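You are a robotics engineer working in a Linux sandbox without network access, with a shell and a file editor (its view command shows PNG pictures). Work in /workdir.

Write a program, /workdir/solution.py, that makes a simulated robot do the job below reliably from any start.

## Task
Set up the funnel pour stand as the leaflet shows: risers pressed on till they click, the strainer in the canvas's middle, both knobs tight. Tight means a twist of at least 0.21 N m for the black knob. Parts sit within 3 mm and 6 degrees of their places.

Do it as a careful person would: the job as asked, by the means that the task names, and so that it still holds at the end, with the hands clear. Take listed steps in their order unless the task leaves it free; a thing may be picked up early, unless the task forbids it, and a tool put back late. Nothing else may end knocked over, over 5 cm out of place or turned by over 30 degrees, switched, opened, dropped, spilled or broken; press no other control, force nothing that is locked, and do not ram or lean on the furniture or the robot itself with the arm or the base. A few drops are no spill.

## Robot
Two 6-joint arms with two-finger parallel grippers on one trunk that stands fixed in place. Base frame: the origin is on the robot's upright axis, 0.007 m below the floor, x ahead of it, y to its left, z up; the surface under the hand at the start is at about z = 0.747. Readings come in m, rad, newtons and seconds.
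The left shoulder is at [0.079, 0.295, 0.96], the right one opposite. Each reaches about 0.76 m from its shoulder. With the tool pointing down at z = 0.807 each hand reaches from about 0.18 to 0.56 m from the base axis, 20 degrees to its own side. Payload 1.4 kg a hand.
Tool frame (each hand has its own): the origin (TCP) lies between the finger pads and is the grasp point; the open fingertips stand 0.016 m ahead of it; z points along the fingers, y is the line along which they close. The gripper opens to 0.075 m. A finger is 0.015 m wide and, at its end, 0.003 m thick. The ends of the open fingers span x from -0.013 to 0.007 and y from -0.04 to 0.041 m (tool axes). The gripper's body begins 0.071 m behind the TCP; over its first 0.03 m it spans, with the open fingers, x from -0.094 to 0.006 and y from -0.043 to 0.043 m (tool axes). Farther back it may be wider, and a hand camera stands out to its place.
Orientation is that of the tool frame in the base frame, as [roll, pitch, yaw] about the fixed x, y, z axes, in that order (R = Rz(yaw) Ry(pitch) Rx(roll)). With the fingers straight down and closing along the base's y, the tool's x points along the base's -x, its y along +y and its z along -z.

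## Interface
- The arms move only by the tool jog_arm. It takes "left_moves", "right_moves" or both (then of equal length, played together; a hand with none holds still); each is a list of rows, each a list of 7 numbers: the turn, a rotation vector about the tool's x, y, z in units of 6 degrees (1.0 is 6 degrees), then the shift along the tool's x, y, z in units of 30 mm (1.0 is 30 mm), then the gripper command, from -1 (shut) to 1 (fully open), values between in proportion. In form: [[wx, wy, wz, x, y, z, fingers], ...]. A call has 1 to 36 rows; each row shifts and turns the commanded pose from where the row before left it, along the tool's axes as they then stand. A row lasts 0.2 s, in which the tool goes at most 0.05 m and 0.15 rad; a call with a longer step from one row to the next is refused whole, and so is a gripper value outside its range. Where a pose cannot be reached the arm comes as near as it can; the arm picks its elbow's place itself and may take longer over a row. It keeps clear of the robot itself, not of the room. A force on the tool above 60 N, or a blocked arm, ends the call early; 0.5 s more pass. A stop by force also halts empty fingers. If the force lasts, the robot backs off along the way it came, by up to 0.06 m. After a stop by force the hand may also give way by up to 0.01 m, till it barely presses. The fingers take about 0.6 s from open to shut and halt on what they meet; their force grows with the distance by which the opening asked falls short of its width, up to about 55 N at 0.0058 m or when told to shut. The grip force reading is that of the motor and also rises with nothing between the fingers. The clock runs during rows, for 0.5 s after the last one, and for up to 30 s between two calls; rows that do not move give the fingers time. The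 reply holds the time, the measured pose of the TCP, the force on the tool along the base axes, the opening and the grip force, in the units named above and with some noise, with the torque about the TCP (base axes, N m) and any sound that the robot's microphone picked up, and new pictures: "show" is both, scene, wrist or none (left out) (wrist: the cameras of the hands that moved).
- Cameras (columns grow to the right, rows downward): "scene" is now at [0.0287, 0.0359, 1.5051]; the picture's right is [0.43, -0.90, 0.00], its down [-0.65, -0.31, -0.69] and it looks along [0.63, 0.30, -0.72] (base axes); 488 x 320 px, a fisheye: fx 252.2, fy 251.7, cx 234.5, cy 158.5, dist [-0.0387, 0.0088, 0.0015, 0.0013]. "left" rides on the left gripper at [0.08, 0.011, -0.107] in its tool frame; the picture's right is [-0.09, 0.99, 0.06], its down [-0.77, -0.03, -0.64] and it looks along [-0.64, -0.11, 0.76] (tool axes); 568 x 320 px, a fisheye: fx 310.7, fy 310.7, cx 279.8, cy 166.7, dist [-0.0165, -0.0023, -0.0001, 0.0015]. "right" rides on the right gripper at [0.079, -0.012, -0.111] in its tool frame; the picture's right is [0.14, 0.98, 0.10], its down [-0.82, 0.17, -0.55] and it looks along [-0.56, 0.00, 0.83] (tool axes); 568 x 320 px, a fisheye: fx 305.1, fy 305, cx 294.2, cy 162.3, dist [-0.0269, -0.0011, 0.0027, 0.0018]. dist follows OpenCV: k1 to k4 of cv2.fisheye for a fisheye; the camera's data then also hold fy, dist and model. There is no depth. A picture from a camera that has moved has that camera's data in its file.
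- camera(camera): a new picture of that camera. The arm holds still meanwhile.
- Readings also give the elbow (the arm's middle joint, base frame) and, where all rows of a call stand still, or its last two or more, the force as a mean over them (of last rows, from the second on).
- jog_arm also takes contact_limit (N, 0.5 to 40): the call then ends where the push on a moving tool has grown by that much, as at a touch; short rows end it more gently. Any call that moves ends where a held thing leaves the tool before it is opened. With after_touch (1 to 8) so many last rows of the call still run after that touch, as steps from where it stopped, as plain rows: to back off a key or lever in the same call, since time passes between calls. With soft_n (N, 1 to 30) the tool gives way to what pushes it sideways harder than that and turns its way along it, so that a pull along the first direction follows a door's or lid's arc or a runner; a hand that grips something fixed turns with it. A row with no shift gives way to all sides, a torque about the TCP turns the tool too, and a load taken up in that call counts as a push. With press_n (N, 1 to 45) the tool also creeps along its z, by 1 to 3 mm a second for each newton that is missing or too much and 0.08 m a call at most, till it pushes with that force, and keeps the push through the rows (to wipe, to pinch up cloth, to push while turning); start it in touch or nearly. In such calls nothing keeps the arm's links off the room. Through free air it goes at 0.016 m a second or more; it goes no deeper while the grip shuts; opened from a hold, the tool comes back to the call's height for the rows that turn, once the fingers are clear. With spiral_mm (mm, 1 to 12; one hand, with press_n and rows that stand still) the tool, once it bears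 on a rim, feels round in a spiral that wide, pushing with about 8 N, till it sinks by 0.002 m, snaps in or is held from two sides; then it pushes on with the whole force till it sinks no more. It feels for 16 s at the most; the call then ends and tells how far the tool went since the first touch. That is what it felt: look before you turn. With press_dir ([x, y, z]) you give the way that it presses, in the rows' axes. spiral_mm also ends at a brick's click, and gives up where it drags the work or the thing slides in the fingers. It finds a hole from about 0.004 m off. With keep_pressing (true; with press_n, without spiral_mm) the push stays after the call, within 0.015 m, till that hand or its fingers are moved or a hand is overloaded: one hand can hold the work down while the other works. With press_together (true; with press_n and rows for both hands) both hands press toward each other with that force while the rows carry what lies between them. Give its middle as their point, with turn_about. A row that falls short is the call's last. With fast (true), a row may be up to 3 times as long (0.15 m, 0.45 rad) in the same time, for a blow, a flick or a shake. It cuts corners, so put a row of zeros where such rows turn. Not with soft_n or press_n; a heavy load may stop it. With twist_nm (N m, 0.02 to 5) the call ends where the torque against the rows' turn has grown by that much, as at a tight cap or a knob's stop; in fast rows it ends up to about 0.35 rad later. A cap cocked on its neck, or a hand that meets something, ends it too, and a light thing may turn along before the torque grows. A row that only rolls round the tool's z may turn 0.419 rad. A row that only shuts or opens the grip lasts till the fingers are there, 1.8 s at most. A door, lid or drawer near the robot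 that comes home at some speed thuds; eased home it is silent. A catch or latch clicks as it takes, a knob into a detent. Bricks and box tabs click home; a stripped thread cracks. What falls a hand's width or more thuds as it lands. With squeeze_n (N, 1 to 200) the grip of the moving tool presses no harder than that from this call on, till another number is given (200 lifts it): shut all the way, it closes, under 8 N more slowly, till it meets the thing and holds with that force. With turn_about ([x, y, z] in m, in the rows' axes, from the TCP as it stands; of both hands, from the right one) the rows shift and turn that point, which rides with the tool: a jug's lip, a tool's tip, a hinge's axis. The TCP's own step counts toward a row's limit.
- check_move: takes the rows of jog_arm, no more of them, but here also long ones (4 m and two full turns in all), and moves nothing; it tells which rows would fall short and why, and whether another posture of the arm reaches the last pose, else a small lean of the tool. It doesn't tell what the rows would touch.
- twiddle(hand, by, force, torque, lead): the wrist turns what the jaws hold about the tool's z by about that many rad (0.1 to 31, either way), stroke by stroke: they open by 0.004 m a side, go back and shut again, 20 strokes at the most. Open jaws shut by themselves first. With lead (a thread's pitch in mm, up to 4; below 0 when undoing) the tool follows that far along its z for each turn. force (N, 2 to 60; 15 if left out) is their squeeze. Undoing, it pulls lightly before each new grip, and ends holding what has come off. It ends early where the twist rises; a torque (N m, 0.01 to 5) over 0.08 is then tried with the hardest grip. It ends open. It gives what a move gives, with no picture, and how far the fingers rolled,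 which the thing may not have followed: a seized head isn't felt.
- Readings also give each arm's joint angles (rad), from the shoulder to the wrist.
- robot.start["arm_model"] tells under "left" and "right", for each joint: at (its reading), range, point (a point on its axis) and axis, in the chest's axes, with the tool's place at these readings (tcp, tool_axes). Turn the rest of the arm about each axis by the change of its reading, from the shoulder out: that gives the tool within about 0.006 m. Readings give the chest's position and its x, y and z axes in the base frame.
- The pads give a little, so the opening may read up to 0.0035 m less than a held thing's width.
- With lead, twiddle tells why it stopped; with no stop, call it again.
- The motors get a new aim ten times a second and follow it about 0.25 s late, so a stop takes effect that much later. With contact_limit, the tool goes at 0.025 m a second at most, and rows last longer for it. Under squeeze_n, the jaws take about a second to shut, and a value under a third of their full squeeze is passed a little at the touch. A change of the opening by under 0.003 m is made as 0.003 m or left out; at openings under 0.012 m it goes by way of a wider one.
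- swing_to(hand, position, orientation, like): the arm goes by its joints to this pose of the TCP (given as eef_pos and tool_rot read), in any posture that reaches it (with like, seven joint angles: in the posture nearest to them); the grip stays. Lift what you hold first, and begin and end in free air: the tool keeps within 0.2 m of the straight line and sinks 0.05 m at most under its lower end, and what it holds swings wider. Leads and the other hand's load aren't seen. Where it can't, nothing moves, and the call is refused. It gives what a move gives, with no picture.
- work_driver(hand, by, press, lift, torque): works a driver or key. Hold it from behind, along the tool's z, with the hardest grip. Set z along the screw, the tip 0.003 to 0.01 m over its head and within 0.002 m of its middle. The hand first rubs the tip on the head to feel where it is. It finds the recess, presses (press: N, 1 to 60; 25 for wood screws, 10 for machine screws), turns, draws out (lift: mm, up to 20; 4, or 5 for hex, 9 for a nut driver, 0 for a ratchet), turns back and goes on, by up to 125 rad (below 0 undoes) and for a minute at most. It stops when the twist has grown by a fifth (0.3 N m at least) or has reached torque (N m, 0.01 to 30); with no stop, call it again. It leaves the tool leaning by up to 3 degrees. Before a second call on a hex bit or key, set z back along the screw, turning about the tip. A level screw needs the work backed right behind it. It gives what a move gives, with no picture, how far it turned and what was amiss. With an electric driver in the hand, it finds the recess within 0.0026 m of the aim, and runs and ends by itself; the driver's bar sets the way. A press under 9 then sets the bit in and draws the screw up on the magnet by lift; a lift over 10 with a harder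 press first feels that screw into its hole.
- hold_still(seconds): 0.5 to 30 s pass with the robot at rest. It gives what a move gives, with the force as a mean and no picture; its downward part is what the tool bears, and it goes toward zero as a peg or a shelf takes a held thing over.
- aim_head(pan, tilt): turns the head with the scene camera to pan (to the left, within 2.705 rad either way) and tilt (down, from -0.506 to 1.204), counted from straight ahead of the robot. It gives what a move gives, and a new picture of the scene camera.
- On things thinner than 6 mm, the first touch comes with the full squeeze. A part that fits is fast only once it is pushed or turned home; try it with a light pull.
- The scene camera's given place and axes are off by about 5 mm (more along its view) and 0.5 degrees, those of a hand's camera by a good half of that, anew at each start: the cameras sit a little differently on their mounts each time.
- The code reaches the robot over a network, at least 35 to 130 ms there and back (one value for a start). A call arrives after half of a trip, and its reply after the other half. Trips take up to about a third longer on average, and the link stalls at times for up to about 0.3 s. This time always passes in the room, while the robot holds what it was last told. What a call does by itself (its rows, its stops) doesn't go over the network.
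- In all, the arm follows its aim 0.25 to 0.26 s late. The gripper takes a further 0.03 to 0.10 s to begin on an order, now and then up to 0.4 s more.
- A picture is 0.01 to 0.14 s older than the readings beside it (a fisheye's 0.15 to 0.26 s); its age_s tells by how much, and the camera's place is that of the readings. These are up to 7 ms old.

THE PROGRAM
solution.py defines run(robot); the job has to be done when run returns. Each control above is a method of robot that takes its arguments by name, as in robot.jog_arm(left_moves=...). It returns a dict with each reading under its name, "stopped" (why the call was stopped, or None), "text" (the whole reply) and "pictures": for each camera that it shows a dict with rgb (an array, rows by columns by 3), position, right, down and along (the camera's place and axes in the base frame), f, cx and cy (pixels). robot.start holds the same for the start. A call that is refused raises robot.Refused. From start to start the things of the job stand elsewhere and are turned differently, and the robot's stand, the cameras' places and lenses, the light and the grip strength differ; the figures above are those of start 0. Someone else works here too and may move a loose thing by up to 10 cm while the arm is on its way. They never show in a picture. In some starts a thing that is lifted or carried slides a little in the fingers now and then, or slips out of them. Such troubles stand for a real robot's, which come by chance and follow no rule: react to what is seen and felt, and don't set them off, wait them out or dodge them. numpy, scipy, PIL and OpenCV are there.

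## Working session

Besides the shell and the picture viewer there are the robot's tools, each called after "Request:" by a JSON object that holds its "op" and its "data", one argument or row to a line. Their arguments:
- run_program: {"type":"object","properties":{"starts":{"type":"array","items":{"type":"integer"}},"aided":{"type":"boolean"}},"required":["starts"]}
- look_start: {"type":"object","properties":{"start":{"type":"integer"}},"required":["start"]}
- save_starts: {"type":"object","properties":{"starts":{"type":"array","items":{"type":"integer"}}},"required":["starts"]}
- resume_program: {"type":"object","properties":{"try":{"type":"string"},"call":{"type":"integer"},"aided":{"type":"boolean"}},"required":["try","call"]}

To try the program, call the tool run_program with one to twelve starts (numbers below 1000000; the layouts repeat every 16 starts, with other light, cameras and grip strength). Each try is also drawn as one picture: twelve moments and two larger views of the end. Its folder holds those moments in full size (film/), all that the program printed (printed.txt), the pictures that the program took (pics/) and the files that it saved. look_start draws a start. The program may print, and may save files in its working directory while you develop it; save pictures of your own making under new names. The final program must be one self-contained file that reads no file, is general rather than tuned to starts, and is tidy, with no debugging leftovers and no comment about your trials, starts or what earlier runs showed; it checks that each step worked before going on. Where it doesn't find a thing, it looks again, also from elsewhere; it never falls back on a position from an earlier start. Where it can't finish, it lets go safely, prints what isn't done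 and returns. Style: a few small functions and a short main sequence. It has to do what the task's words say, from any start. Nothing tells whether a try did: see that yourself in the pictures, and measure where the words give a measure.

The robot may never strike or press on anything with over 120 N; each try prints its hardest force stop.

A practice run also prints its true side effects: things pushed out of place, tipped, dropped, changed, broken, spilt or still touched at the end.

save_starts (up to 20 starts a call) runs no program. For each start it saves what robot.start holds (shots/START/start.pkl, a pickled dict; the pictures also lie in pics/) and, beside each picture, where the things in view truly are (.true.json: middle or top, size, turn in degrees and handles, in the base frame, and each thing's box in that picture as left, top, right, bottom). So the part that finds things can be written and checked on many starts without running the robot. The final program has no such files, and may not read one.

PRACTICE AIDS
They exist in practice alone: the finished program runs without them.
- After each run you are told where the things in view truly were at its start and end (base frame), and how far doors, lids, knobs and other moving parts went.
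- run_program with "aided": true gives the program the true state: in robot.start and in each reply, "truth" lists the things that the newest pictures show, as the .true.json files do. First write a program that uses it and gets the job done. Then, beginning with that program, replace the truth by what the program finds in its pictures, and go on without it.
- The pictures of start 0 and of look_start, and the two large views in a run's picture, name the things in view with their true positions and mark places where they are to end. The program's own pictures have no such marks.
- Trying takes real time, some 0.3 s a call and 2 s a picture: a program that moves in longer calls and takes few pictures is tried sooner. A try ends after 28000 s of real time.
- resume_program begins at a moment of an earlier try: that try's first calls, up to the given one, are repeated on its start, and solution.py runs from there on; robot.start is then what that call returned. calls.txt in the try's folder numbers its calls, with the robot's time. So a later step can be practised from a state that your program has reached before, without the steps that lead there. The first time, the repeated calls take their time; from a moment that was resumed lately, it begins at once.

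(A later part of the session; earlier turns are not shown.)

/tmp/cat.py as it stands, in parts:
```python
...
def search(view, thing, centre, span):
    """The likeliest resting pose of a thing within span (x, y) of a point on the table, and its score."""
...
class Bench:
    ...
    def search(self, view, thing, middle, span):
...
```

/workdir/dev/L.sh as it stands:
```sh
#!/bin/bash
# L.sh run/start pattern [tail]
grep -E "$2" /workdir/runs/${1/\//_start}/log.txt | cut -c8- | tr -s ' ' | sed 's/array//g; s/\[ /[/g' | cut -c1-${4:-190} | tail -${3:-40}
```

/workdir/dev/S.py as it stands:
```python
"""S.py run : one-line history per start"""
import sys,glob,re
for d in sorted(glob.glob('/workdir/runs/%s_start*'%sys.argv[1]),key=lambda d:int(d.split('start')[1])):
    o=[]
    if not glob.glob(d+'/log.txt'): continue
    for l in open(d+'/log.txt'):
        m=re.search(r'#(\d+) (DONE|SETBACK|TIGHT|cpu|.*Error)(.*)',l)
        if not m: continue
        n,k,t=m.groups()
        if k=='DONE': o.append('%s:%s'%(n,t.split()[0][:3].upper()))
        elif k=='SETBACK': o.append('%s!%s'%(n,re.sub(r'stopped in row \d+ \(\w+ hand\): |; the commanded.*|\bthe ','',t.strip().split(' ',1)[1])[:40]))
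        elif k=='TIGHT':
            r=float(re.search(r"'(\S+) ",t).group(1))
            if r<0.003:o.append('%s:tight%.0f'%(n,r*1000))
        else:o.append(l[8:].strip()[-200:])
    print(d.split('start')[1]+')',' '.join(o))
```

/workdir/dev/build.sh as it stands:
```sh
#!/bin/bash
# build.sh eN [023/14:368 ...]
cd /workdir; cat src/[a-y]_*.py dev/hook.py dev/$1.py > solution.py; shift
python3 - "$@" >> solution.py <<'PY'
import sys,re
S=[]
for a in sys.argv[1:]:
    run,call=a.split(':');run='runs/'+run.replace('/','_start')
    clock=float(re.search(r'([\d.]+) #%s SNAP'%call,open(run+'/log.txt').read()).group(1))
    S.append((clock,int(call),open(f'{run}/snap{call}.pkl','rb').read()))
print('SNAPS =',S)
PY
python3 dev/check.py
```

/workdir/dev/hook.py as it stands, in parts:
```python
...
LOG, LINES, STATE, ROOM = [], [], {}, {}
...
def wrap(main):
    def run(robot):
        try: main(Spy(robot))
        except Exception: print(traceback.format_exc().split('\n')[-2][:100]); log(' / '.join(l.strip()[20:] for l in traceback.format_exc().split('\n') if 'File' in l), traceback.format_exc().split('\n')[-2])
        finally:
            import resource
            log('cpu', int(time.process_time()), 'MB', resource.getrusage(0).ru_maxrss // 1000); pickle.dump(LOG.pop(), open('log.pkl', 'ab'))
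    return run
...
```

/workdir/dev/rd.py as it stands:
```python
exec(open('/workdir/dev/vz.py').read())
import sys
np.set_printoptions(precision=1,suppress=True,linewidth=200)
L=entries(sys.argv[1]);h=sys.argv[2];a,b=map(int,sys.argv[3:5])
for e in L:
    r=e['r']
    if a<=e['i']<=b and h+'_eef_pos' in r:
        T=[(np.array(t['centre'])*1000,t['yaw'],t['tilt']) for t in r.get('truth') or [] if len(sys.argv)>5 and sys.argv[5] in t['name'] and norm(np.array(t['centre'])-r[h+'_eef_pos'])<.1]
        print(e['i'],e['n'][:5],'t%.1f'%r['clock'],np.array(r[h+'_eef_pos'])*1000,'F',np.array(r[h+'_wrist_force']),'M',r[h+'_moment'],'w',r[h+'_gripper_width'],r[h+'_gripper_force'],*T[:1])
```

View /workdir/runs/069_start121/film.png

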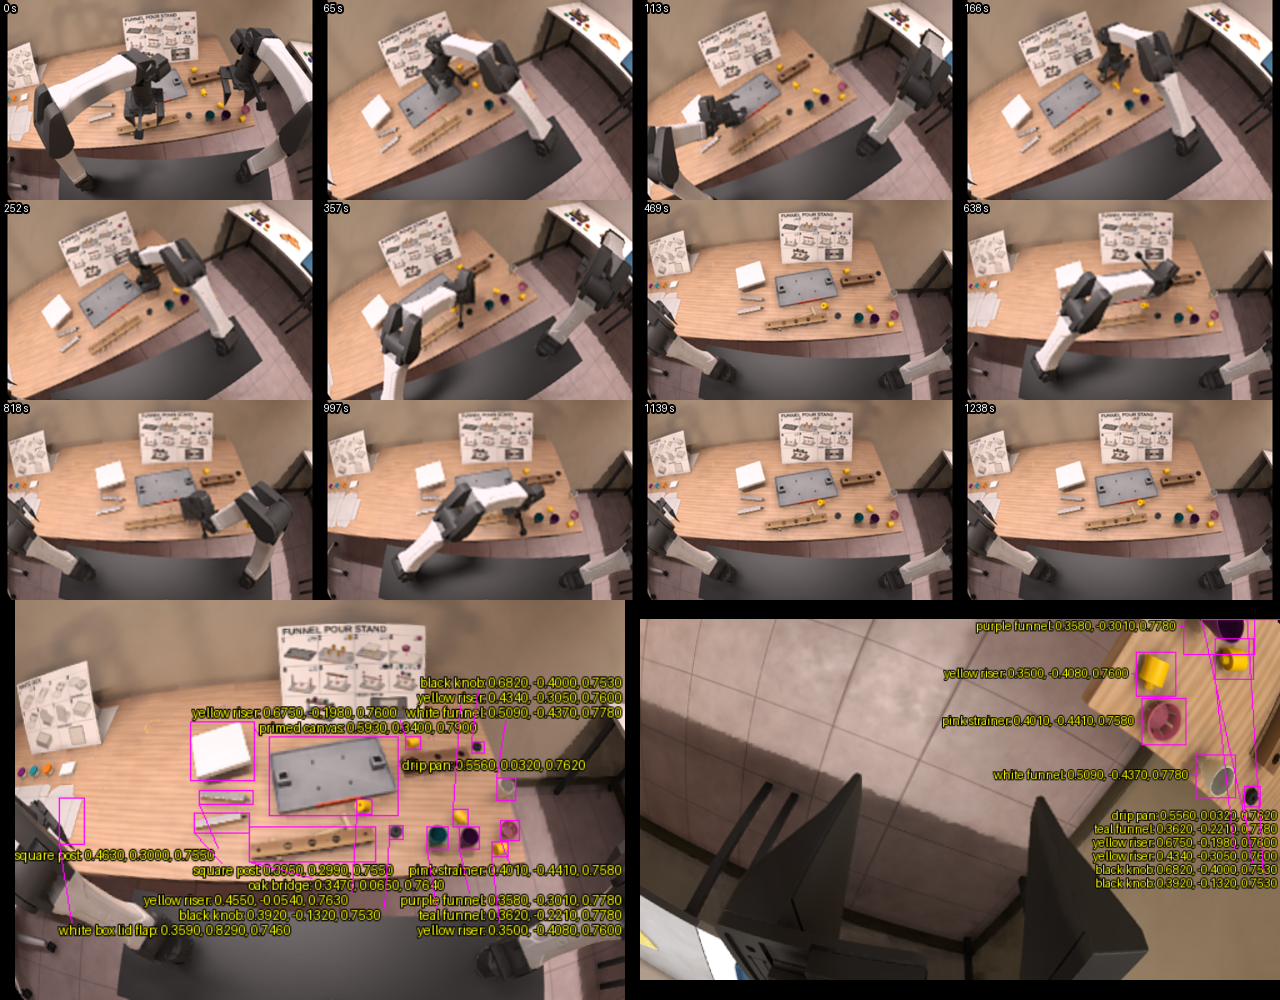

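View /workdir/runs/069_start122/film.png

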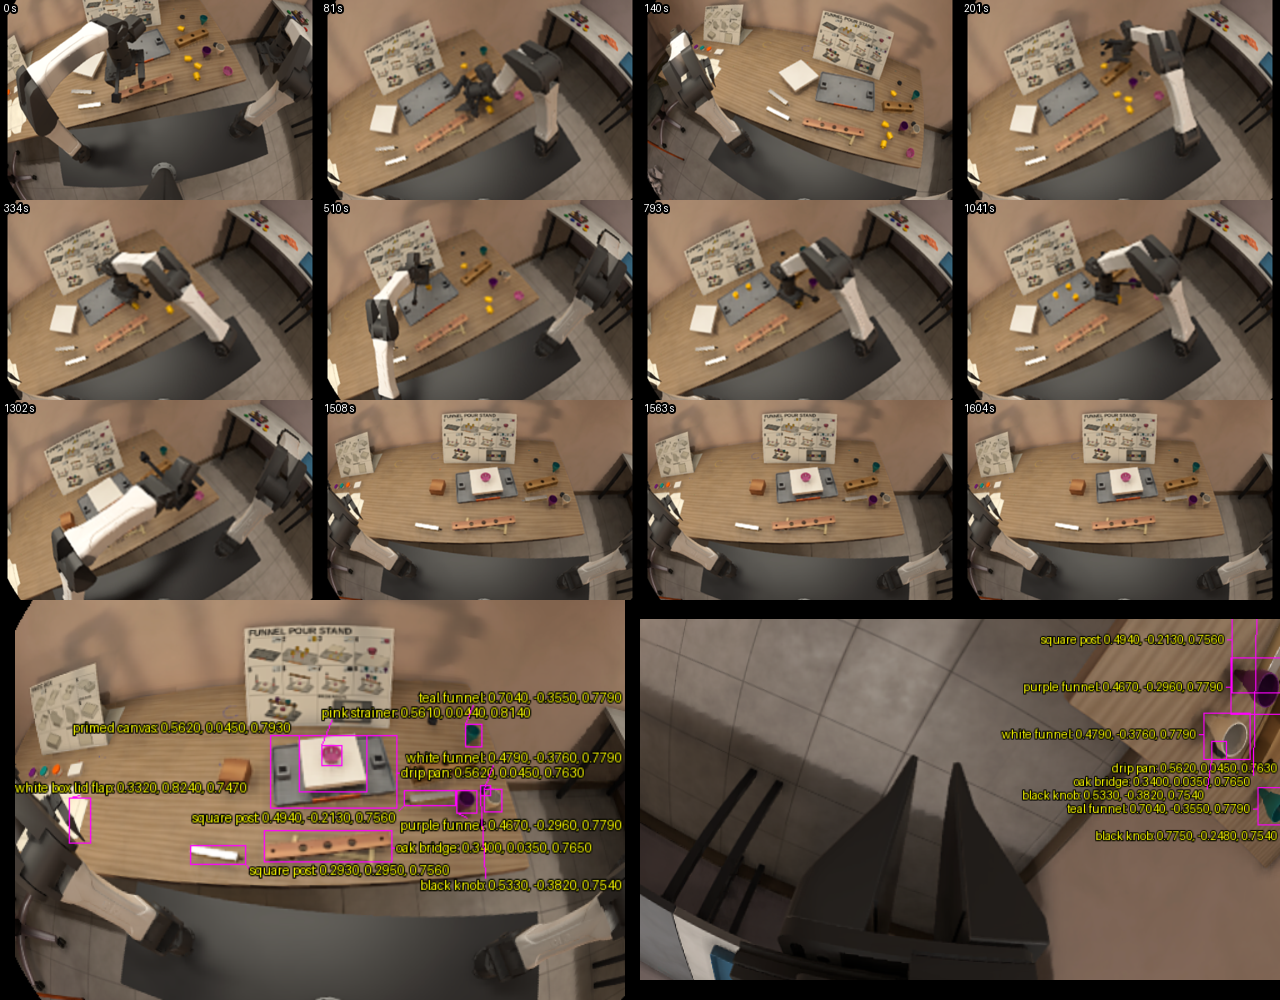

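View /workdir/runs/069_start112/film.png

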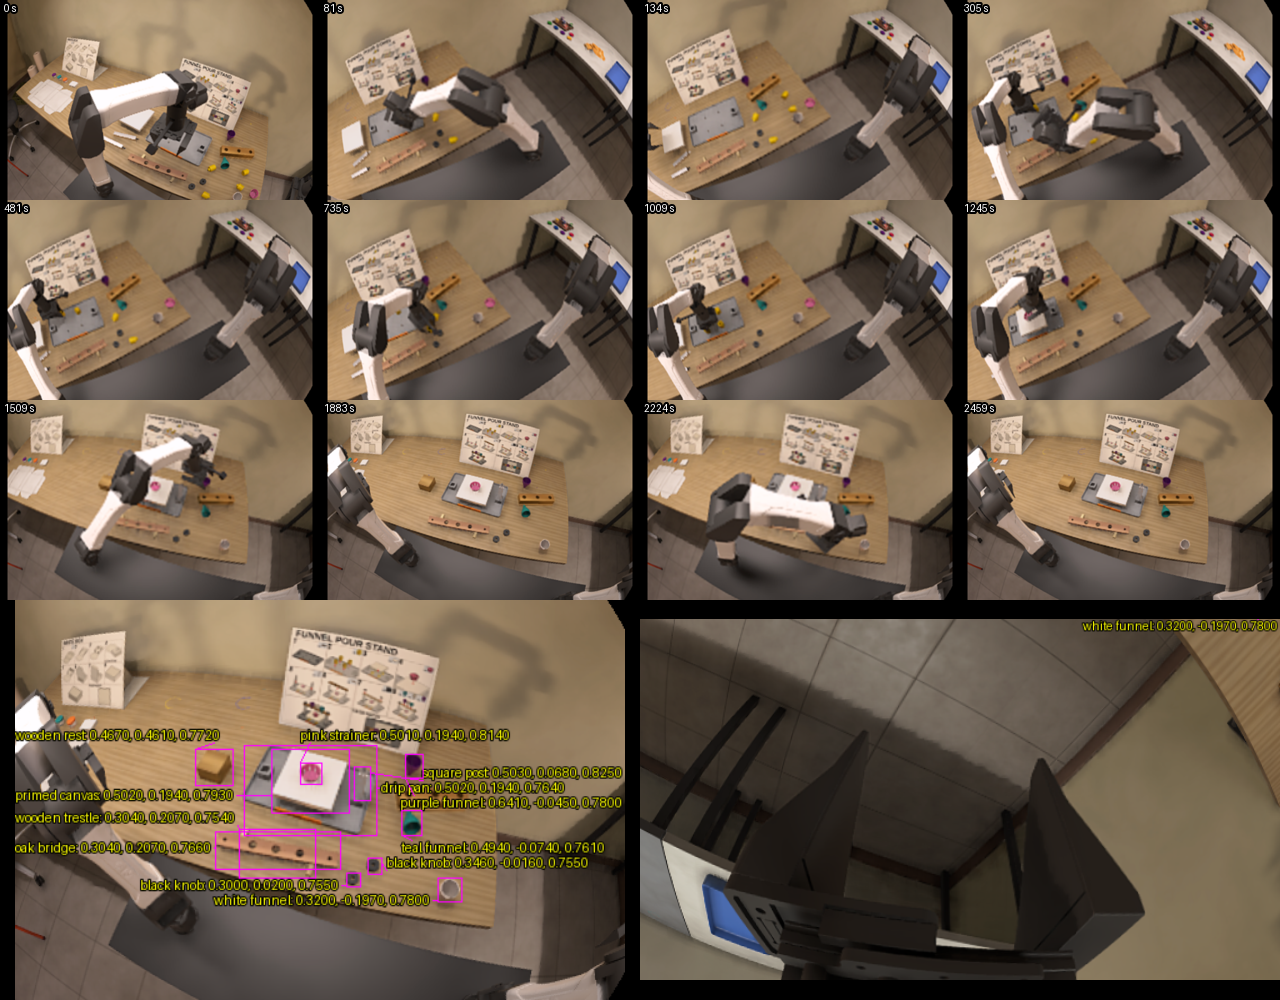

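View /workdir/runs/069_start114/film.png

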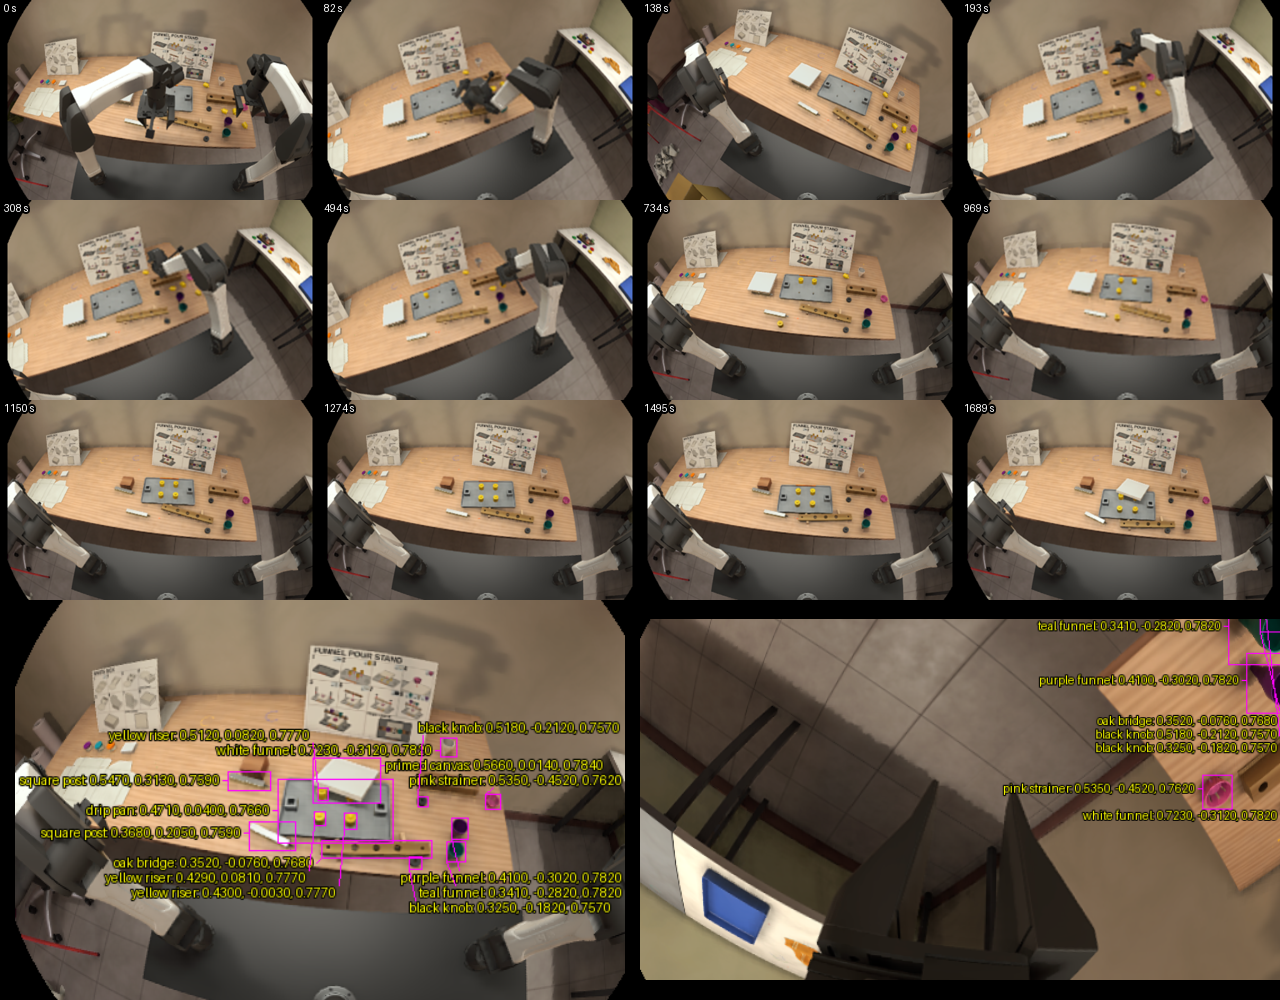

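```bash
cd /workdir && cat dev/short.py dev/late.py; cat > dev/mid.py <<'E'
STATE['until'] = 1650
run = wrap(run)
E
dev/build.sh mid; awk '$2>1230 && $2<1530 && $4!="jog_arm"' runs/069_start112/calls.txt | tr '\n' ';' | sed 's/ s / /g'; echo; ls runs/069_start112/pics | grep png | awk -F_ '$1>690 && $1<860' | tr '\n' ' '; cat dev/show.py
```

```text
STEPS = [(STEPS[0][0], STEPS[0][1], STEPS[0][2])]
_let_go = let_go
def let_go(arm):
    _let_go(arm); P = STATE['P']; arm.look(); log('PAN moved', gap(P, STATE['P']) * 1000); raise TimeoutError
run = wrap(run)
STEPS = STEPS[3:]
run = wrap(run)
ok 1.6s
690 1231.4 camera;691 1231.6 camera;696 1243.0 swing_to;698 1246.2 swing_to;699 1246.3 camera;701 1251.1 swing_to;702 1251.2 camera;704 1257.2 swing_to;705 1257.3 camera;708 1260.2 camera;720 1276.1 camera;722 1281.0 swing_to;723 1281.1 camera;736 1300.6 swing_to;737 1300.7 camera;739 1308.3 swing_to;740 1308.4 camera;743 1311.3 camera;755 1327.4 camera;757 1334.2 swing_to;759 1341.1 swing_to;760 1341.2 camera;761 1342.3 camera;765 1346.7 camera;766 1347.1 camera;789 1388.8 swing_to;791 1392.7 swing_to;792 1392.8 camera;794 1398.8 swing_to;795 1398.8 camera;797 1405.9 swing_to;798 1405.9 camera;801 1409.0 camera;809 1419.0 camera;811 1422.6 swing_to;812 1423.4 swing_to;816 1430.4 swing_to;817 1432.0 aim_head;819 1437.9 swing_to;820 1438.0 camera;822 1444.5 swing_to;823 1444.5 camera;825 1449.0 swing_to;826 1449.1 camera;828 1452.8 swing_to;829 1452.9 camera;831 1457.0 swing_to;832 1457.1 camera;834 1461.0 swing_to;835 1461.1 camera;837 1465.9 swing_to;838 1466.0 camera;840 1470.2 swing_to;841 1470.3 camera;843 1475.5 swing_to;844 1475.6 camera;847 1485.7 swing_to;848 1485.7 camera;850 1491.5 swing_to;851 1491.6 camera;854 1503.1 swing_to;855 1503.2 camera;857 1509.4 swing_to;858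 1509.5 camera;860 1514.3 swing_to;861 1514.4 camera;864 1525.8 swing_to;865 1525.9 camera;
697_right.png 702_left.png 706_left.png 713_left.png 718_right.png 719_left.png 722_right.png 723_left.png 728_right.png 729_left.png 739_right.png 740_left.png 749_left.png 752_left.png 755_left.png 758_left.png 770_left.png 773_left.png 787_left.png 790_left.png 794_left.png 806_left.png 811_right.png 812_left.png 816_right.png 817_left.png 844_left.png 847_left.png 850_left.png 853_left.png """show.py cols scale crop run:call[,call] ...   (draws the things as believed at the next look if '+' follows)"""
exec(open('/workdir/dev/vz.py').read())
import sys
KINDS = dict([k[:2] for k in KIT])
ims=[];sc=float(sys.argv[2]);crop=int(sys.argv[3])
for a in sys.argv[4:]:
    run,calls=a.split(':');run=run.replace('/','_start');V={v.i:v for v in looks(run,only=[int(c.rstrip('-')) for c in calls.split(',')])}
    for c in calls.split(','):
        v=V[int(c.rstrip('-'))];items=[] if c[-1]=='-' else [(PAN_DETAIL if n=='drip pan' else KINDS[n].shape,p) for n,p in v.e.get('after',v.e['things']) if p is not None and n in KINDS]
        ims.append(lab(draw(v,items,sc,(apply(v.e['tool'],.025*Z),crop) if crop else None),f'{run} #{c}'))
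grid(ims,int(sys.argv[1]))
```

Request:
{"op": "run_program", "data": {
  "starts": [112,114,121,122],
  "aided": true
}}

```text
start 112: the program ran to its end; ended at 1656 s after 951 calls; force stops 0; side effects: rig bridge is still touched; picture: runs/070_start112/film.png
truly, at the start (base frame, m): drip pan middle [0.502, 0.194, 0.764], turned -89.0 degrees; primed canvas middle [0.49, 0.463, 0.792], turned 92.0 degrees; pink strainer middle [0.385, -0.297, 0.759], turned 6.0 degrees; square post middle [0.297, 0.467, 0.757], turned 98.0 degrees; square post middle [0.368, 0.439, 0.757], turned 109.0 degrees; oak bridge middle [0.304, 0.207, 0.766], turned 100.0 degrees; purple funnel middle [0.641, -0.045, 0.78], turned 94.0 degrees; white funnel middle [0.32, -0.197, 0.78], turned -167.0 degrees; teal funnel middle [0.494, -0.074, 0.761], turned 158.0 degrees; yellow riser middle [0.426, -0.023, 0.762], turned 141.0 degrees; yellow riser middle [0.395, -0.203, 0.762], turned 76.0 degrees; yellow riser middle [0.287, -0.062, 0.762], turned -94.0 degrees; yellow riser middle [0.486, -0.21, 0.762], turned -49.0 degrees; black knob middle [0.3, 0.02, 0.755], turned -145.0 degrees; black knob middle [0.346, -0.016, 0.755], turned 168.0 degrees; wooden trestle middle [0.304, 0.207, 0.754], turned -90.0 degrees
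truly, at the end (base frame, m): drip pan middle [0.502, 0.194, 0.764], turned -89.0 degrees; primed canvas middle [0.502, 0.193, 0.793], turned 91.0 degrees; pink strainer middle [0.503, 0.193, 0.814], turned -23.0 degrees; square post middle [0.501, 0.318, 0.825], turned -89.0 degrees; square post middle [0.503, 0.068, 0.825], turned -89.0 degrees; oak bridge middle [0.501, 0.192, 0.934], turned -90.0 degrees; purple funnel middle [0.641, -0.045, 0.78], turned 94.0 degrees; white funnel middle [0.32, -0.197, 0.78], turned -167.0 degrees; teal funnel middle [0.494, -0.074, 0.761], turned 158.0 degrees; yellow riser middle [0.459, 0.235, 0.774], turned -108.0 degrees; yellow riser middle [0.46, 0.151, 0.774], turned 10.0 degrees; black knob middle [0.3, 0.02, 0.755], turned -145.0 degrees; black knob middle [0.346, -0.016, 0.755], turned 168.0 degrees; wooden trestle middle [0.304, 0.207, 0.754], turned -90.0 degrees; leaflet middle [0.798, 0.16, 0.879], turned -88.0 degrees; funnel stand middle [0.577, -0.124, 0.765], turned -70.0 degrees
TimeoutError: cap

start 114: the program ran to its end; ended at 1650 s after 846 calls; force stops 0; side effects: none; picture: runs/070_start114/film.png
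truly, at the start (base frame, m): drip pan middle [0.591, 0.04, 0.766], turned 88.0 degrees; primed canvas middle [0.595, 0.316, 0.794], turned 83.0 degrees; pink strainer middle [0.535, -0.452, 0.762], turned 41.0 degrees; square post middle [0.399, 0.198, 0.759], turned 81.0 degrees; square post middle [0.538, 0.314, 0.759], turned 81.0 degrees; oak bridge middle [0.416, -0.071, 0.768], turned 76.0 degrees; purple funnel middle [0.41, -0.302, 0.782], turned 19.0 degrees; white funnel middle [0.723, -0.312, 0.782], turned -8.0 degrees; teal funnel middle [0.341, -0.282, 0.782], turned -96.0 degrees; yellow riser middle [0.504, -0.305, 0.764], turned 62.0 degrees; yellow riser middle [0.7, -0.214, 0.764], turned -128.0 degrees; yellow riser middle [0.499, -0.378, 0.764], turned -177.0 degrees; yellow riser middle [0.405, -0.43, 0.764], turned -156.0 degrees; black knob middle [0.518, -0.212, 0.757], turned -149.0 degrees; black knob middle [0.325, -0.182, 0.757], turned -24.0 degrees; wooden trestle middle [0.43, -0.064, 0.756], turned -96.0 degrees
truly, at the end (base frame, m): drip pan middle [0.523, 0.039, 0.766], turned 97.0 degrees; primed canvas middle [0.563, 0.071, 0.795], turned -90.0 degrees; pink strainer middle [0.535, -0.452, 0.762], turned 41.0 degrees; square post middle [0.399, 0.198, 0.759], turned 81.0 degrees; square post middle [0.547, 0.312, 0.759], turned 77.0 degrees; oak bridge middle [0.386, -0.072, 0.768], turned 96.0 degrees; purple funnel middle [0.41, -0.302, 0.782], turned 19.0 degrees; white funnel middle [0.723, -0.312, 0.782], turned -8.0 degrees; teal funnel middle [0.341, -0.282, 0.782], turned -96.0 degrees; yellow riser middle [0.476, 0.076, 0.777], turned -126.0 degrees; yellow riser middle [0.487, -0.008, 0.777], turned 19.0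 degrees; black knob middle [0.518, -0.212, 0.757], turned -149.0 degrees; black knob middle [0.325, -0.182, 0.757], turned -24.0 degrees
TimeoutError: cap

start 121: the program ran to its end; ended at 1651 s after 894 calls; force stops 0; side effects: rig post1 is still touched; picture: runs/070_start121/film.png
truly, at the start (base frame, m): drip pan middle [0.556, 0.032, 0.762], turned -74.0 degrees; primed canvas middle [0.593, 0.34, 0.79], turned -156.0 degrees; pink strainer middle [0.401, -0.441, 0.758], turned -81.0 degrees; square post middle [0.463, 0.3, 0.755], turned 87.0 degrees; square post middle [0.395, 0.299, 0.755], turned 106.0 degrees; oak bridge middle [0.347, 0.065, 0.764], turned 103.0 degrees; purple funnel middle [0.358, -0.301, 0.778], turned -23.0 degrees; white funnel middle [0.509, -0.437, 0.778], turned 74.0 degrees; teal funnel middle [0.362, -0.221, 0.778], turned -125.0 degrees; yellow riser middle [0.35, -0.408, 0.76], turned -69.0 degrees; yellow riser middle [0.675, -0.198, 0.76], turned -55.0 degrees; yellow riser middle [0.512, -0.226, 0.76], turned -175.0 degrees; yellow riser middle [0.434, -0.305, 0.76], turned -136.0 degrees; black knob middle [0.682, -0.4, 0.753], turned 32.0 degrees; black knob middle [0.392, -0.132, 0.753], turned -111.0 degrees; wooden trestle middle [0.368, 0.067, 0.752], turned -65.0 degrees
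truly, at the end (base frame, m): drip pan middle [0.556, 0.032, 0.762], turned -74.0 degrees; primed canvas middle [0.556, 0.032, 0.792], turned -164.0 degrees; pink strainer middle [0.557, 0.033, 0.813], turned -109.0 degrees; square post middle [0.463, 0.3, 0.755], turned 87.0 degrees; square post middle [0.6, -0.089, 0.851], turned 17.0 degrees; oak bridge middle [0.348, 0.064, 0.764], turned 103.0 degrees; purple funnel middle [0.358, -0.301, 0.778], turned -23.0 degrees; teal funnel middle [0.362, -0.221, 0.778], turned -125.0 degrees; yellow riser middle [0.526, -0.02, 0.773], turned -48.0 degrees; yellow riser middle [0.504, 0.061, 0.773], turned -35.0 degrees; black knob middle [0.682, -0.4, 0.753], turned 32.0 degrees; black knob middle [0.392, -0.132, 0.753], turned -111.0 degrees; funnel stand middle [0.61, -0.257, 0.763], turned -76.0 degrees; leaflet middle [0.836, -0.018, 0.878], turned -83.0 degrees; wooden trestle middle [0.369, 0.066, 0.752], turned -65.0 degrees; wooden rest middle [0.582, 0.332, 0.77], turned -113.0 degrees
truly, parts that move: white box lid flap turns from 90 (shut) to 0 (open) degrees: 0 at the start, 0 to 0 on the way, 0 at the end
TimeoutError: cap

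start 122: the program ran to its end; ended at 1651 s after 880 calls; force stops 0; side effects: rig post0 is still touched; picture: runs/070_start122/film.png
truly, at the start (base frame, m): drip pan middle [0.562, 0.045, 0.763], turned -77.0 degrees; primed canvas middle [0.524, 0.308, 0.791], turned 154.0 degrees; pink strainer middle [0.361, -0.388, 0.759], turned 162.0 degrees; square post middle [0.293, 0.295, 0.756], turned 88.0 degrees; square post middle [0.372, 0.342, 0.756], turned 78.0 degrees; oak bridge middle [0.34, 0.035, 0.765], turned 102.0 degrees; purple funnel middle [0.467, -0.296, 0.779], turned 180.0 degrees; white funnel middle [0.479, -0.376, 0.779], turned -49.0 degrees; teal funnel middle [0.704, -0.355, 0.779], turned 154.0 degrees; yellow riser middle [0.67, -0.213, 0.761], turned 55.0 degrees; yellow riser middle [0.351, -0.223, 0.761], turned -176.0 degrees; yellow riser middle [0.458, -0.206, 0.761], turned -100.0 degrees; yellow riser middle [0.412, -0.24, 0.761], turned 44.0 degrees; black knob middle [0.533, -0.382, 0.754], turned -92.0 degrees; black knob middle [0.775, -0.248, 0.754], turned 174.0 degrees; wooden trestle middle [0.328, 0.023, 0.753], turned -93.0 degrees
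truly, at the end (base frame, m): drip pan middle [0.562, 0.045, 0.763], turned -77.0 degrees; primed canvas middle [0.562, 0.045, 0.793], turned 104.0 degrees; pink strainer middle [0.563, 0.045, 0.814], turned 133.0 degrees; square post middle [0.535, 0.167, 0.825], turned -77.0 degrees; square post middle [0.59, -0.077, 0.825], turned 13.0 degrees; oak bridge middle [0.34, 0.035, 0.765], turned 102.0 degrees; purple funnel middle [0.467, -0.296, 0.779], turned 180.0 degrees; white funnel middle [0.479, -0.376, 0.779], turned -49.0 degrees; teal funnel middle [0.704, -0.355, 0.779], turned 154.0 degrees; black knob middle [0.533, -0.382, 0.754], turned -92.0 degrees; black knob middle [0.775, -0.248, 0.754], turned 174.0 degrees; wooden rest middle [0.516, 0.295, 0.771], turned -91.0 degrees; wooden trestle middle [0.328, 0.023, 0.753], turned -93.0 degrees; leaflet middle [0.816, 0.104, 0.879], turned -87.0 degrees; funnel stand middle [0.592, -0.26, 0.764], turned -69.0 degrees
truly, parts that move: white box lid flap turns from 90 (shut) to 0 (open) degrees: 0 at the start, 0 to 0 on the way, 0 at the end; white box right lid wing turns from 90 (shut) to 0 (open) degrees: 0 at the start, 0 to 0 on the way, 0 at the end
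TimeoutError: cap
```

```bash
cd /workdir; python3 dev/S.py 070; dev/L.sh 070/114 "down TRUE|hooked|left the tool|SETBACK|plan canvas|check canvas" 70 170
```

```text
112) 180:RIS 296:RIS 436:RIS 548:RIS 589:CAN 683:STR 829:POS 934:POS 952 line 1874, in run / line 1824, in run / line 1788, in install / line 1587, in lay_bridge / line 1418, in line_up / line 777, in travel / line 719, in relax / line 1852, in call TimeoutError: cap 952 cpu 168 MB 199
114) 222:RIS 346:RIS 429:RIS 544:RIS 582!canvas doesn't leave fingers 620!canvas doesn't leave fingers 653!canvas doesn't leave fingers 660:tight-9 692!canvas doesn't get over its place 778:tight-4 800!canvas doesn't leave fingers in run / line 1786, in install / line 1745, in bring / line 1030, in locate / line 958, in look_at / line 775, in travel / line 741, in follow / line 700, in jog / line 1852, in call TimeoutError: cap 847 cpu 187 MB 243
121) 88!riser isn't where it was seen 238:RIS 382:RIS 503:RIS 614:RIS 714:CAN 757:STR 806!post lies other way round 895 line 1874, in run / line 1824, in run / line 1788, in install / line 1573, in stand_post / line 747, in move / line 741, in follow / line 700, in jog / line 1852, in call TimeoutError: cap 895 cpu 238 MB 198
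122) 256:RIS 264!riser isn't where it was seen 387:RIS 488:RIS 600:RIS 647:CAN 704:STR 828:POS , in run / line 1788, in install / line 1574, in stand_post / line 1432, in tap / line 812, in touch / line 791, in trim / line 741, in follow / line 700, in jog / line 1852, in call TimeoutError: cap 881 cpu 214 MB 199
#547 plan canvas take [inf 11.3] put [27.1 27.1] total 38.647 spot 0 arm 1 grip 22 11.460 [0.8 -0.4 -0.4] [0.8 -0.3 -0.5] [0.5 0.1 0.8]
#559 plan canvas take [inf 0.] put [27.1 27.1] total 27.187 spot 0 arm 1 grip 22 0.000 [0.7 -0.4 -0.6] [0.8 -0.3 -0.5] [0.5 0.1 0.8]
#571 down TRUE [-2.6 -12.1 68.5] tilt 28 yaw -0 ERR [3.1 -2.4 -4. ]
#573 hooked TRUE [-1.7 -9.1 64.5] tilt 28 yaw -0 ERR [3.7 -3.1 -3. ] 0.017 [-7. -1.4 -9.3] [0. 0.]
#574 hooked TRUE [0.2 -6. 62.5] tilt 24 yaw 0 ERR [3.8 -2. -4.8] 0.017 [-12. -2.3 -17.7] [0. 0.]
#575 hooked TRUE [1.1 -3. 60.5] tilt 19 yaw -1 ERR [1.9 1.7 -9. ] 0.018 [-14.8 -1.7 -23.8] [-1. 0.]
#576 hooked TRUE [-0.6 -11. 55.5] tilt 20 yaw -0 ERR [0.9 1.9 -7.6] 0.018 [-13. 1.6 -21.4] [-1. 0.]
#577 hooked TRUE [-1.4 -18.1 52.5] tilt 20 yaw -0 ERR [-1. 3.6 -8.1] 0.018 [-12.4 2.7 -18.1] [-1. 0.]
#578 hooked TRUE [-1.4 -18.1 51.5] tilt 20 yaw 1 ERR [-2.3 3.3 -7.6] 0.018 [-8.9 2. -17.7] [-1. 0.]
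#579 hooked TRUE [-1.3 -19.1 51.5] tilt 20 yaw 1 ERR [-2.7 4.7 -8.7] 0.018 [-8.5 1.6 -16.7] [-1. 0.]
#580 hooked TRUE [5. 0.9 60.5] tilt 17 yaw -5 ERR [7.9 25.4 -11. ] 0.019 [-22.4 -8.8 -22.2] [-23. 2.]
#581 hooked TRUE [5.1 2.8 57.5] tilt 13 yaw -7 ERR [4.9 32.5 -15. ] 0.021 [-13.8 -6.7 -16.5] [-27. 1.]
#582 SETBACK canvas the canvas doesn't leave the fingers
#592 plan canvas take [inf 0.] put [27.1 27.1] total 27.488 spot 0 arm 1 grip 22 0.000 [-0.3 0. -1. ] [0.8 -0.2 -0.5] [0.5 0.1 0.8]
#609 down TRUE [0.5 -15. 65.5] tilt 31 yaw 1 ERR [0. 1.2 -0.3]
#611 hooked TRUE [1.5 -14.1 63.5] tilt 29 yaw 1 ERR [-0.2 1.4 -1.2] 0.017 [-8.1 -1.2 -10.1] [0. 0.]
#612 hooked TRUE [1.7 -9.1 61.5] tilt 24 yaw 1 ERR [-1.2 3.4 -3.4] 0.017 [-10. -0.4 -17.8] [0. 0.]
#613 hooked TRUE [0.8 -5. 57.5] tilt 19 yaw 1 ERR [-2.6 7.1 -7.9] 0.019 [-11.9 1.1 -22.4] [0. 0.]
#614 hooked TRUE [-3.5 -12.9 53.5] tilt 20 yaw 2 ERR [-3.3 7.8 -7.2] 0.019 [-11.3 4.8 -20. ] [0. 0.]
#615 hooked TRUE [-2.7 -18.9 50.5] tilt 19 yaw 2 ERR [-4.3 8.4 -8.3] 0.019 [-11.6 1.6 -16.5] [0. 0.]
#616 hooked TRUE [-2.7 -19.9 50.5] tilt 19 yaw 2 ERR [-4.3 8.1 -8.2] 0.019 [-9. 1.5 -16.6] [0. 0.]
#617 hooked TRUE [-2.7 -19.9 50.5] tilt 18 yaw 2 ERR [-4.3 8.2 -9.2] 0.019 [-7.9 1.6 -15.7] [0. 0.]
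#618 hooked TRUE [5.2 1.6 58.5] tilt 16 yaw -6 ERR [5.5 26.4 -12.2] 0.020 [-20.4 -8.7 -19.9] [-18. 0.]
#619 hooked TRUE [6.4 3.4 56.5] tilt 13 yaw -7 ERR [2.8 33. -16.4] 0.021 [-12.6 -7.1 -14.7] [-21. -1.]
#620 SETBACK canvas the canvas doesn't leave the fingers
#630 plan canvas take [inf 0.] put [27.2 27.3] total 29.544 spot 0 arm 1 grip 30 0.000 [-0.3 0.1 -1. ] [0.9 -0.1 -0.5] [0.5 0. 0.8]
#641 down TRUE [-2.5 -13.8 65.5] tilt 31 yaw 0 ERR [2.4 -0.1 -1.2]
#643 hooked TRUE [-1.5 -13.9 64.5] tilt 29 yaw 1 ERR [1.8 1. -3.1] 0.017 [-8.4 -1. -10.1] [0. 0.]
#644 hooked TRUE [-0.8 -8. 62.5] tilt 24 yaw 1 ERR [0.9 4.5 -6.8] 0.017 [-8. -0.4 -16.3] [0. 0.]
#645 hooked TRUE [-0.4 -4. 55.5] tilt 15 yaw 1 ERR [-0.3 9.1 -15.5] 0.020 [-9.5 -0.5 -14.4] [0. 0.]
#646 hooked TRUE [-1.8 -7.9 50.5] tilt 13 yaw 2 ERR [-0.6 10.7 -17.1] 0.021 [-6.1 1.6 -9.4] [0. 0.]
#647 hooked TRUE [-2. -9.8 49.5] tilt 13 yaw 2 ERR [-0.8 10.9 -17.3] 0.021 [-5.9 0.3 -8.5] [0. 0.]
#648 hooked TRUE [-2. -9.8 48.5] tilt 13 yaw 2 ERR [-1. 11.2 -16.9] 0.021 [-4.2 0.6 -7.9] [0. 0.]
#649 hooked TRUE [-2. -9.8 48.5] tilt 13 yaw 2 ERR [-0.9 11.4 -17.6] 0.021 [-4.2 0.3 -7.4] [0. 0.]
#650 hooked TRUE [8.6 3.8 52.5] tilt 9 yaw -8 ERR [10.5 28.3 -23.2] 0.021 [-16. -16.7 -5.5] [-16. -1.]
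#652 hooked TRUE [7.6 4. 52.5] tilt 9 yaw -8 ERR [11.2 29.1 -22.2] 0.021 [-15. -16.3 -6.4] [-16. -1.]
#653 SETBACK canvas the canvas doesn't leave the fingers
#663 plan canvas take [inf 0.] put [27.6 27.6] total 30.557 spot 0 arm 1 grip 30 0.000 [-0.3 0. -1. ] [0. -0.8 -0.6] [0.5 0.1 0.8]
#692 SETBACK canvas the canvas doesn't get over its place
#702 plan canvas take [inf 0.] put [29.6 29.6] total 30.442 spot 0 arm 1 grip 30 0.000 [-0.3 0.1 -1. ] [0.2 -0.8 -0.6] [0.5 0.1 0.8]
#728 down TRUE [-31.8 10.5 70.5] tilt 25 yaw -94 ERR [14.7 -11.4 -2.8]
#730 hooked TRUE [-24.9 9.6 58.5] tilt 31 yaw -95 ERR [12.3 -11.7 3.8] 0.017 [-2.5 6.8 -9.9] [0. 0.]
#731 hooked TRUE [-17.7 10.6 53.5] tilt 18 yaw -97 ERR [20.2 -14.6 -9.5] 0.019 [-3.7 3.6 -7.8] [0. 0.]
#732 > jog_arm stopped in row 9 (left hand): the held thing left the tool; the commanded pose is now the measured one
#733 hooked TRUE [-6. 15. 43.5] tilt 6 yaw -100 ERR [27.7 -14.7 -21. ] 0.005 [0.1 -2.3 -3. ] [0. 0.]
#741 check canvas 0.035 0.206 20.530 [-16.5 5.7 1.4 13.6 -3.5 27.8] TRUE [-10.6 39.9 36.5] tilt 7 yaw -123 ERR [7. -37.8 2.4]
#744 check canvas 0.138 0.292 18.954 [-8.4 16.7 1.7 6.9 -0.5 -2.7] TRUE [-10.6 39.9 36.5] tilt 7 yaw -123 ERR [8.8 -38.7 2. ]
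#747 check canvas 0.054 0.190 25.463 [-20.9 5.8 1.7 17.2 -20.7 31.4] TRUE [-10.6 39.9 36.5] tilt 7 yaw -123 ERR [8.6 -38.5 1.8]
#758 plan canvas take [13.9 17.9] put [27.2 27.2] total 43.531 spot 0 arm 0 grip 7 13.914 [0.1 0.8 -0.6] [0.7 0.4 -0.6] [0.5 0. 0.8]
#777 plan canvas take [0. inf] put [27.2 27.2] total 29.579 spot 0 arm 0 grip 30 0.000 [0. 0.7 -0.7] [0.8 0.4 -0.6] [0.5 0. 0.8]
#789 down TRUE [4.4 -18.8 71.5] tilt 30 yaw -179 ERR [-4.8 1.8 -5.1]
#791 hooked TRUE [4. -14.7 66.5] tilt 32 yaw 180 ERR [-5.3 0.3 -1.6] 0.017 [-8.3 -0.1 -12.2] [0. 0.]
#792 hooked TRUE [1.6 -10.3 62.5] tilt 26 yaw 179 ERR [-3.2 4.2 -6.4] 0.017 [-11.3 -0.3 -17.6] [0. 0.]
#793 hooked TRUE [1.4 -4.2 54.5] tilt 17 yaw 179 ERR [-2.3 10.1 -15.6] 0.019 [-11.5 -1.4 -16.5] [0. 0.]
#794 hooked TRUE [2.6 -10.5 51.5] tilt 16 yaw 178 ERR [0.1 11.4 -16.9] 0.020 [-8.8 -3.9 -13.6] [0. 0.]
#795 hooked TRUE [3. -14.6 50.5] tilt 16 yaw 177 ERR [2.6 13.5 -18.2] 0.020 [-7.1 -4.3 -11.7] [0. 0.]
#796 hooked TRUE [2.9 -15.5 49.5] tilt 16 yaw 176 ERR [1.7 12.7 -18.1] 0.020 [-7.4 -2. -10.7] [0. 0.]
#797 hooked TRUE [2.9 -15.5 49.5] tilt 16 yaw 176 ERR [1.6 12.7 -18.4] 0.020 [-6.1 -2.2 -10.5] [0. 0.]
#798 hooked TRUE [8.3 26.2 60.5] tilt 9 yaw -176 ERR [-8.2 16.9 -26.7] 0.020 [-9.9 -2.3 -12.9] [-3. -1.]
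#799 hooked TRUE [9. 32.1 57.5] tilt 7 yaw -175 ERR [-9. 17.4 -28.3] 0.020 [-4.2 -0.9 -9. ] [-3. -1.]
#800 SETBACK canvas the canvas doesn't leave the fingers
#810 plan canvas take [0. inf] put [27.2 27.2] total 32.119 spot 0 arm 0 grip 30 0.000 [-0.2 -0.1 -1. ] [0.7 0.4 -0.5] [0.5 0. 0.8]
#821 down TRUE [14.2 -40. 74.5] tilt 19 yaw -177 ERR [-14.7 23.6 -8. ]
#823 hooked TRUE [14.3 -31. 57.5] tilt 31 yaw -177 ERR [-13.8 17.2 7.1] 0.017 [-8.3 -0.9 -11.8] [0. 0.]
#824 hooked TRUE [13.7 -27.9 56.5] tilt 21 yaw -178 ERR [-12.6 23.9 -2.7] 0.017 [-9.6 -2.4 -16.1] [0. 0.]
#825 > jog_arm stopped in row 11 (right hand): the held thing left the tool; the commanded pose is now the measured one
#826 hooked TRUE [26.9 -43.6 37.5] tilt 10 yaw 173 ERR [-24. 61.2 -10.9] 0.000 [-1.2 -2.4 -6.6] [0. 0.]
#834 check canvas 0.019 0.195 13.887 [-12. -5.6 1.6 -8. -9.7 -2.4] TRUE [26.9 -43.6 37.5] tilt 10 yaw 173 ERR [-25.6 39.5 2.1]
#837 check canvas 0.015 0.223 15.235 [-14.5 -3.6 0.8 -3.7 -6. 2.7] TRUE [26.9 -43.6 37.5] tilt 10 yaw 173 ERR [-27.8 41. 2.5]
#841 check canvas 0.030 0.160 17.286 [-12.8 -7.3 0.2 -0.7 -0.6 -25.6] TRUE [26.9 -43.6 37.5] tilt 10 yaw 173 ERR [-26.8 40.7 0.7]
```

```bash
cd /workdir && python3 dev/rd.py 070/114 left 570 583; cat > dev/cv.py <<'E'
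import glob,re,sys
for d in sorted(sum((glob.glob('/workdir/runs/%s_*'%r) for r in sys.argv[1:]),[])):
    o=''
    for l in open(d+'/log.txt'):
        m=re.search(r'#(\d+) (down|hooked) TRUE \[(.*?)\] tilt (\d+).*?\] ?([\d.]+)?(?: \[(.*?)\])?',l)
        if m:
            x,y,z=map(float,m[3].split())
            if m[2]=='down': o+='\n   '*bool(o)+'#%s d%s:'%(m[1],m[4])
            else: o+=' %s/%d/%.0f'%(m[4],float(m[5])*1000+.5,-float(m[6].split()[2]))
    print(d[14:].replace('_start','/'),o)
E
python3 dev/cv.py 058 066 067 070
```

```text
570 jog_a t1112.9 [541.   52.5 863.7] F [-1.5  0.4  2.4] M [-0.01, 0.22, -0.01] w 0.017 26.9
571 jog_a t1114.3 [541.1  50.7 866.4] F [-0.7  0.5  2.4] M [0.08, 0.18, 0.04] w 0.017 26.5
572 jog_a t1115.8 [541.9  51.3 867.4] F [ 0.1 -0.4 -0.9] M [0.02, 0.09, -0.01] w 0.017 6.2
573 jog_a t1118.4 [536.9  51.4 861.3] F [2.2 0.9 4.1] M [0.06, 0.06, -0.08] w 0.017 5.9
574 jog_a t1121.0 [530.7  52.4 855.1] F [5.8 0.1 4. ] M [0.07, -0.14, -0.25] w 0.0173 6.8
575 jog_a t1124.4 [523.9  54.3 847. ] F [7.2 1.1 3.7] M [0.09, -0.26, -0.12] w 0.0184 7.2
576 jog_a t1128.0 [533.1  52.7 844.9] F [-4.8  2.9  5. ] M [-0.04, -0.39, 0.21] w 0.0184 6.4
577 jog_a t1131.0 [538.8  50.5 841.6] F [-4.9  3.1  7.6] M [-0.02, -0.35, 0.22] w 0.0184 6.6
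578 jog_a t1133.8 [539.4  49.7 841.2] F [-5.   3.5  6.2] M [-0.06, -0.34, 0.24] w 0.0184 7.6
579 jog_a t1136.6 [539.4  49.3 841. ] F [-3.3  3.4  6.8] M [-0.06, -0.37, 0.18] w 0.0184 7.5
580 jog_a t1140.8 [496.   60.5 847.3] F [ 9.8 -0.9 -6.7] M [0.09, -0.18, -0.16] w 0.0194 5.6
581 jog_a t1143.1 [487.3  58.4 840. ] F [8.4 2.4 0.8] M [0.06, -0.43, 0.05] w 0.0214 7.1
582 jog_a t1145.2 [490.8  61.1 845. ] F [-1.2  1.1 -0.4] M [0.07, 0.01, 0.03] w 0.0197 27.7
583 swing t1146.0 [490.9  61.1 845.2] F [-0.8  1.  -0.3] M [0.06, 0.0, 0.01] w 0.0197 27.5
058/26 #601 d25: 24/17/10 18/18/12 12/20/12 11/21/8 8/21/3 0/0/-0
058/35 #705 d33: 32/17/12 19/20/7 8/22/2 0/0/-0
058/38 #613 d35: 31/17/11 19/21/6 0/0/-2
058/40 #660 d35: 34/17/14 23/20/13 10/25/8 9/25/7 9/26/6 8/26/4 0/0/2
058/49 #665 d35: 33/17/11 21/20/10 11/23/8 10/23/7 9/24/4 5/0/3
   #705 d28: 27/17/9 16/21/5 6/24/2 5/0/4
   #751 d28: 27/17/9 16/20/5 6/23/1 0/0/2
058/50 #635 d29: 27/17/8 24/17/18 19/18/24 20/18/22 21/18/19 20/18/18 20/18/16 19/18/24 15/20/17
   #674 d29: 28/17/10 24/17/18 17/19/19 15/20/13 15/20/12 12/21/7 13/21/8 0/0/5
058/55 #646 d24: 23/17/6 18/18/12 7/23/5 5/0/-3
   #685 d25: 24/17/9 18/18/13 8/23/6 0/0/-7
058/57 #776 d25: 24/17/8 17/19/8 4/22/-1 0/0/-5
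058/59 #591 d35: 30/18/7 20/21/6 8/24/0 0/0/2
058/60 #711 d30: 29/17/10 18/19/7 10/21/6 0/0/1
058/62 #542 d24: 23/17/8 11/19/-1 8/20/3 0/0/3
058/63 #591 d29: 28/17/10 15/20/3 7/22/2 0/0/-3
066/64 #555 d37: 32/17/8 18/19/2 6/0/3
   #603 d24: 23/17/8 17/19/10 7/22/5 0/0/-3
066/65 #607 d35: 33/17/12 22/20/11 9/24/6 9/24/6 0/0/4
066/66 #585 d30: 29/17/11 23/18/17 18/19/22 18/20/18 18/20/16 17/21/14 16/21/12 5/0/3
   #633 d30: 28/17/12 22/18/16 12/23/12 11/24/11 9/25/6 0/0/2
066/67 #590 d36: 33/17/12 20/21/8 8/24/4 0/0/-1
066/68 #499 d24: 23/17/8 20/17/15 15/18/20 15/19/17 15/19/15 14/19/14 14/19/13 0/0/4
066/69 #599 d36: 32/17/11 18/21/4 7/23/2 0/0/-1
066/70 #767 d34: 30/18/9 19/21/6 8/24/2 0/0/-2
066/71 #580 d25: 24/17/10 17/18/11 6/22/2 0/0/-3
066/72 #583 d30: 28/17/9 21/19/10 9/21/4 0/0/-2
066/74 #570 d25: 24/17/9 19/18/12 10/21/7 10/21/7 9/21/5 0/0/2
066/75 #638 d36: 30/18/6 17/22/2 0/0/-1
066/77 #506 d35: 32/17/12 21/21/10 7/25/2 0/0/-0
067/100 #632 d24: 23/17/8 18/18/13 13/20/14 12/21/12 12/21/12 11/22/9 12/21/10 0/0/3
067/101 #598 d29: 27/17/9 17/20/8 7/23/6 1/0/-1
067/102 #746 d34: 31/17/9 19/21/5 10/22/5 0/0/0
067/103 #571 d24: 23/17/4 20/17/16 8/20/5 0/0/-8
067/104 #557 d29: 27/17/11 20/19/12 10/23/10 10/23/9 9/23/7 8/24/5 0/0/-3
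067/105 #883 d25: 24/17/7 17/18/7 8/21/4 8/21/5 7/21/3
   #913 d24: 23/17/6 18/18/10 7/19/3 6/19/2 8/19/5
   #949 d27: 28/17/9 15/18/-0 0/0/-4
067/106 #736 d25: 24/17/10 17/18/10 8/21/5 0/0/-1
067/107 #551 d36: 31/17/9 19/22/6 6/26/1 0/0/1
067/108 #555 d29: 28/17/11 20/19/12 10/22/7 10/22/6 0/0/1
067/109 #583 d35: 33/17/11 20/19/8 9/20/4 0/0/-1
   #625 d29: 28/17/11 18/20/7 10/22/8 10/22/6 0/0/-2
067/110 #660 d24: 23/17/7 13/19/1 9/19/5 0/0/6
067/111 #552 d29: 28/17/9 18/19/7 5/22/0 5/0/-2
   #592 d29: 28/17/12 16/20/5 7/23/5 0/0/-2
070/112 #575 d31: 28/17/9 17/19/4 9/20/4 0/0/-1
070/114 #571 d28: 28/17/9 24/17/18 19/18/24 20/18/21 20/18/18 20/18/18 20/18/17 17/19/22 13/21/16
   #609 d31: 29/17/10 24/17/18 19/19/22 20/19/20 19/19/16 19/19/17 18/19/16 16/20/20 13/21/15
   #641 d31: 29/17/10 24/17/16 15/20/14 13/21/9 13/21/8 13/21/8 13/21/7 9/21/6 9/21/6
   #728 d25: 31/17/10 18/19/8 6/5/3
   #789 d30: 32/17/12 26/17/18 17/19/16 16/20/14 16/20/12 16/20/11 16/20/10 9/20/13 7/20/9
   #821 d19: 31/17/12 21/17/16 10/0/7
070/121 #655 d24: 24/17/9 17/19/8 7/22/2 4/0/-2
   #700 d25: 24/17/10 16/19/10 8/23/5 0/0/-4
070/122 #631 d23: 23/17/9 18/18/12 9/21/7 10/21/8 9/21/4 0/0/2
```

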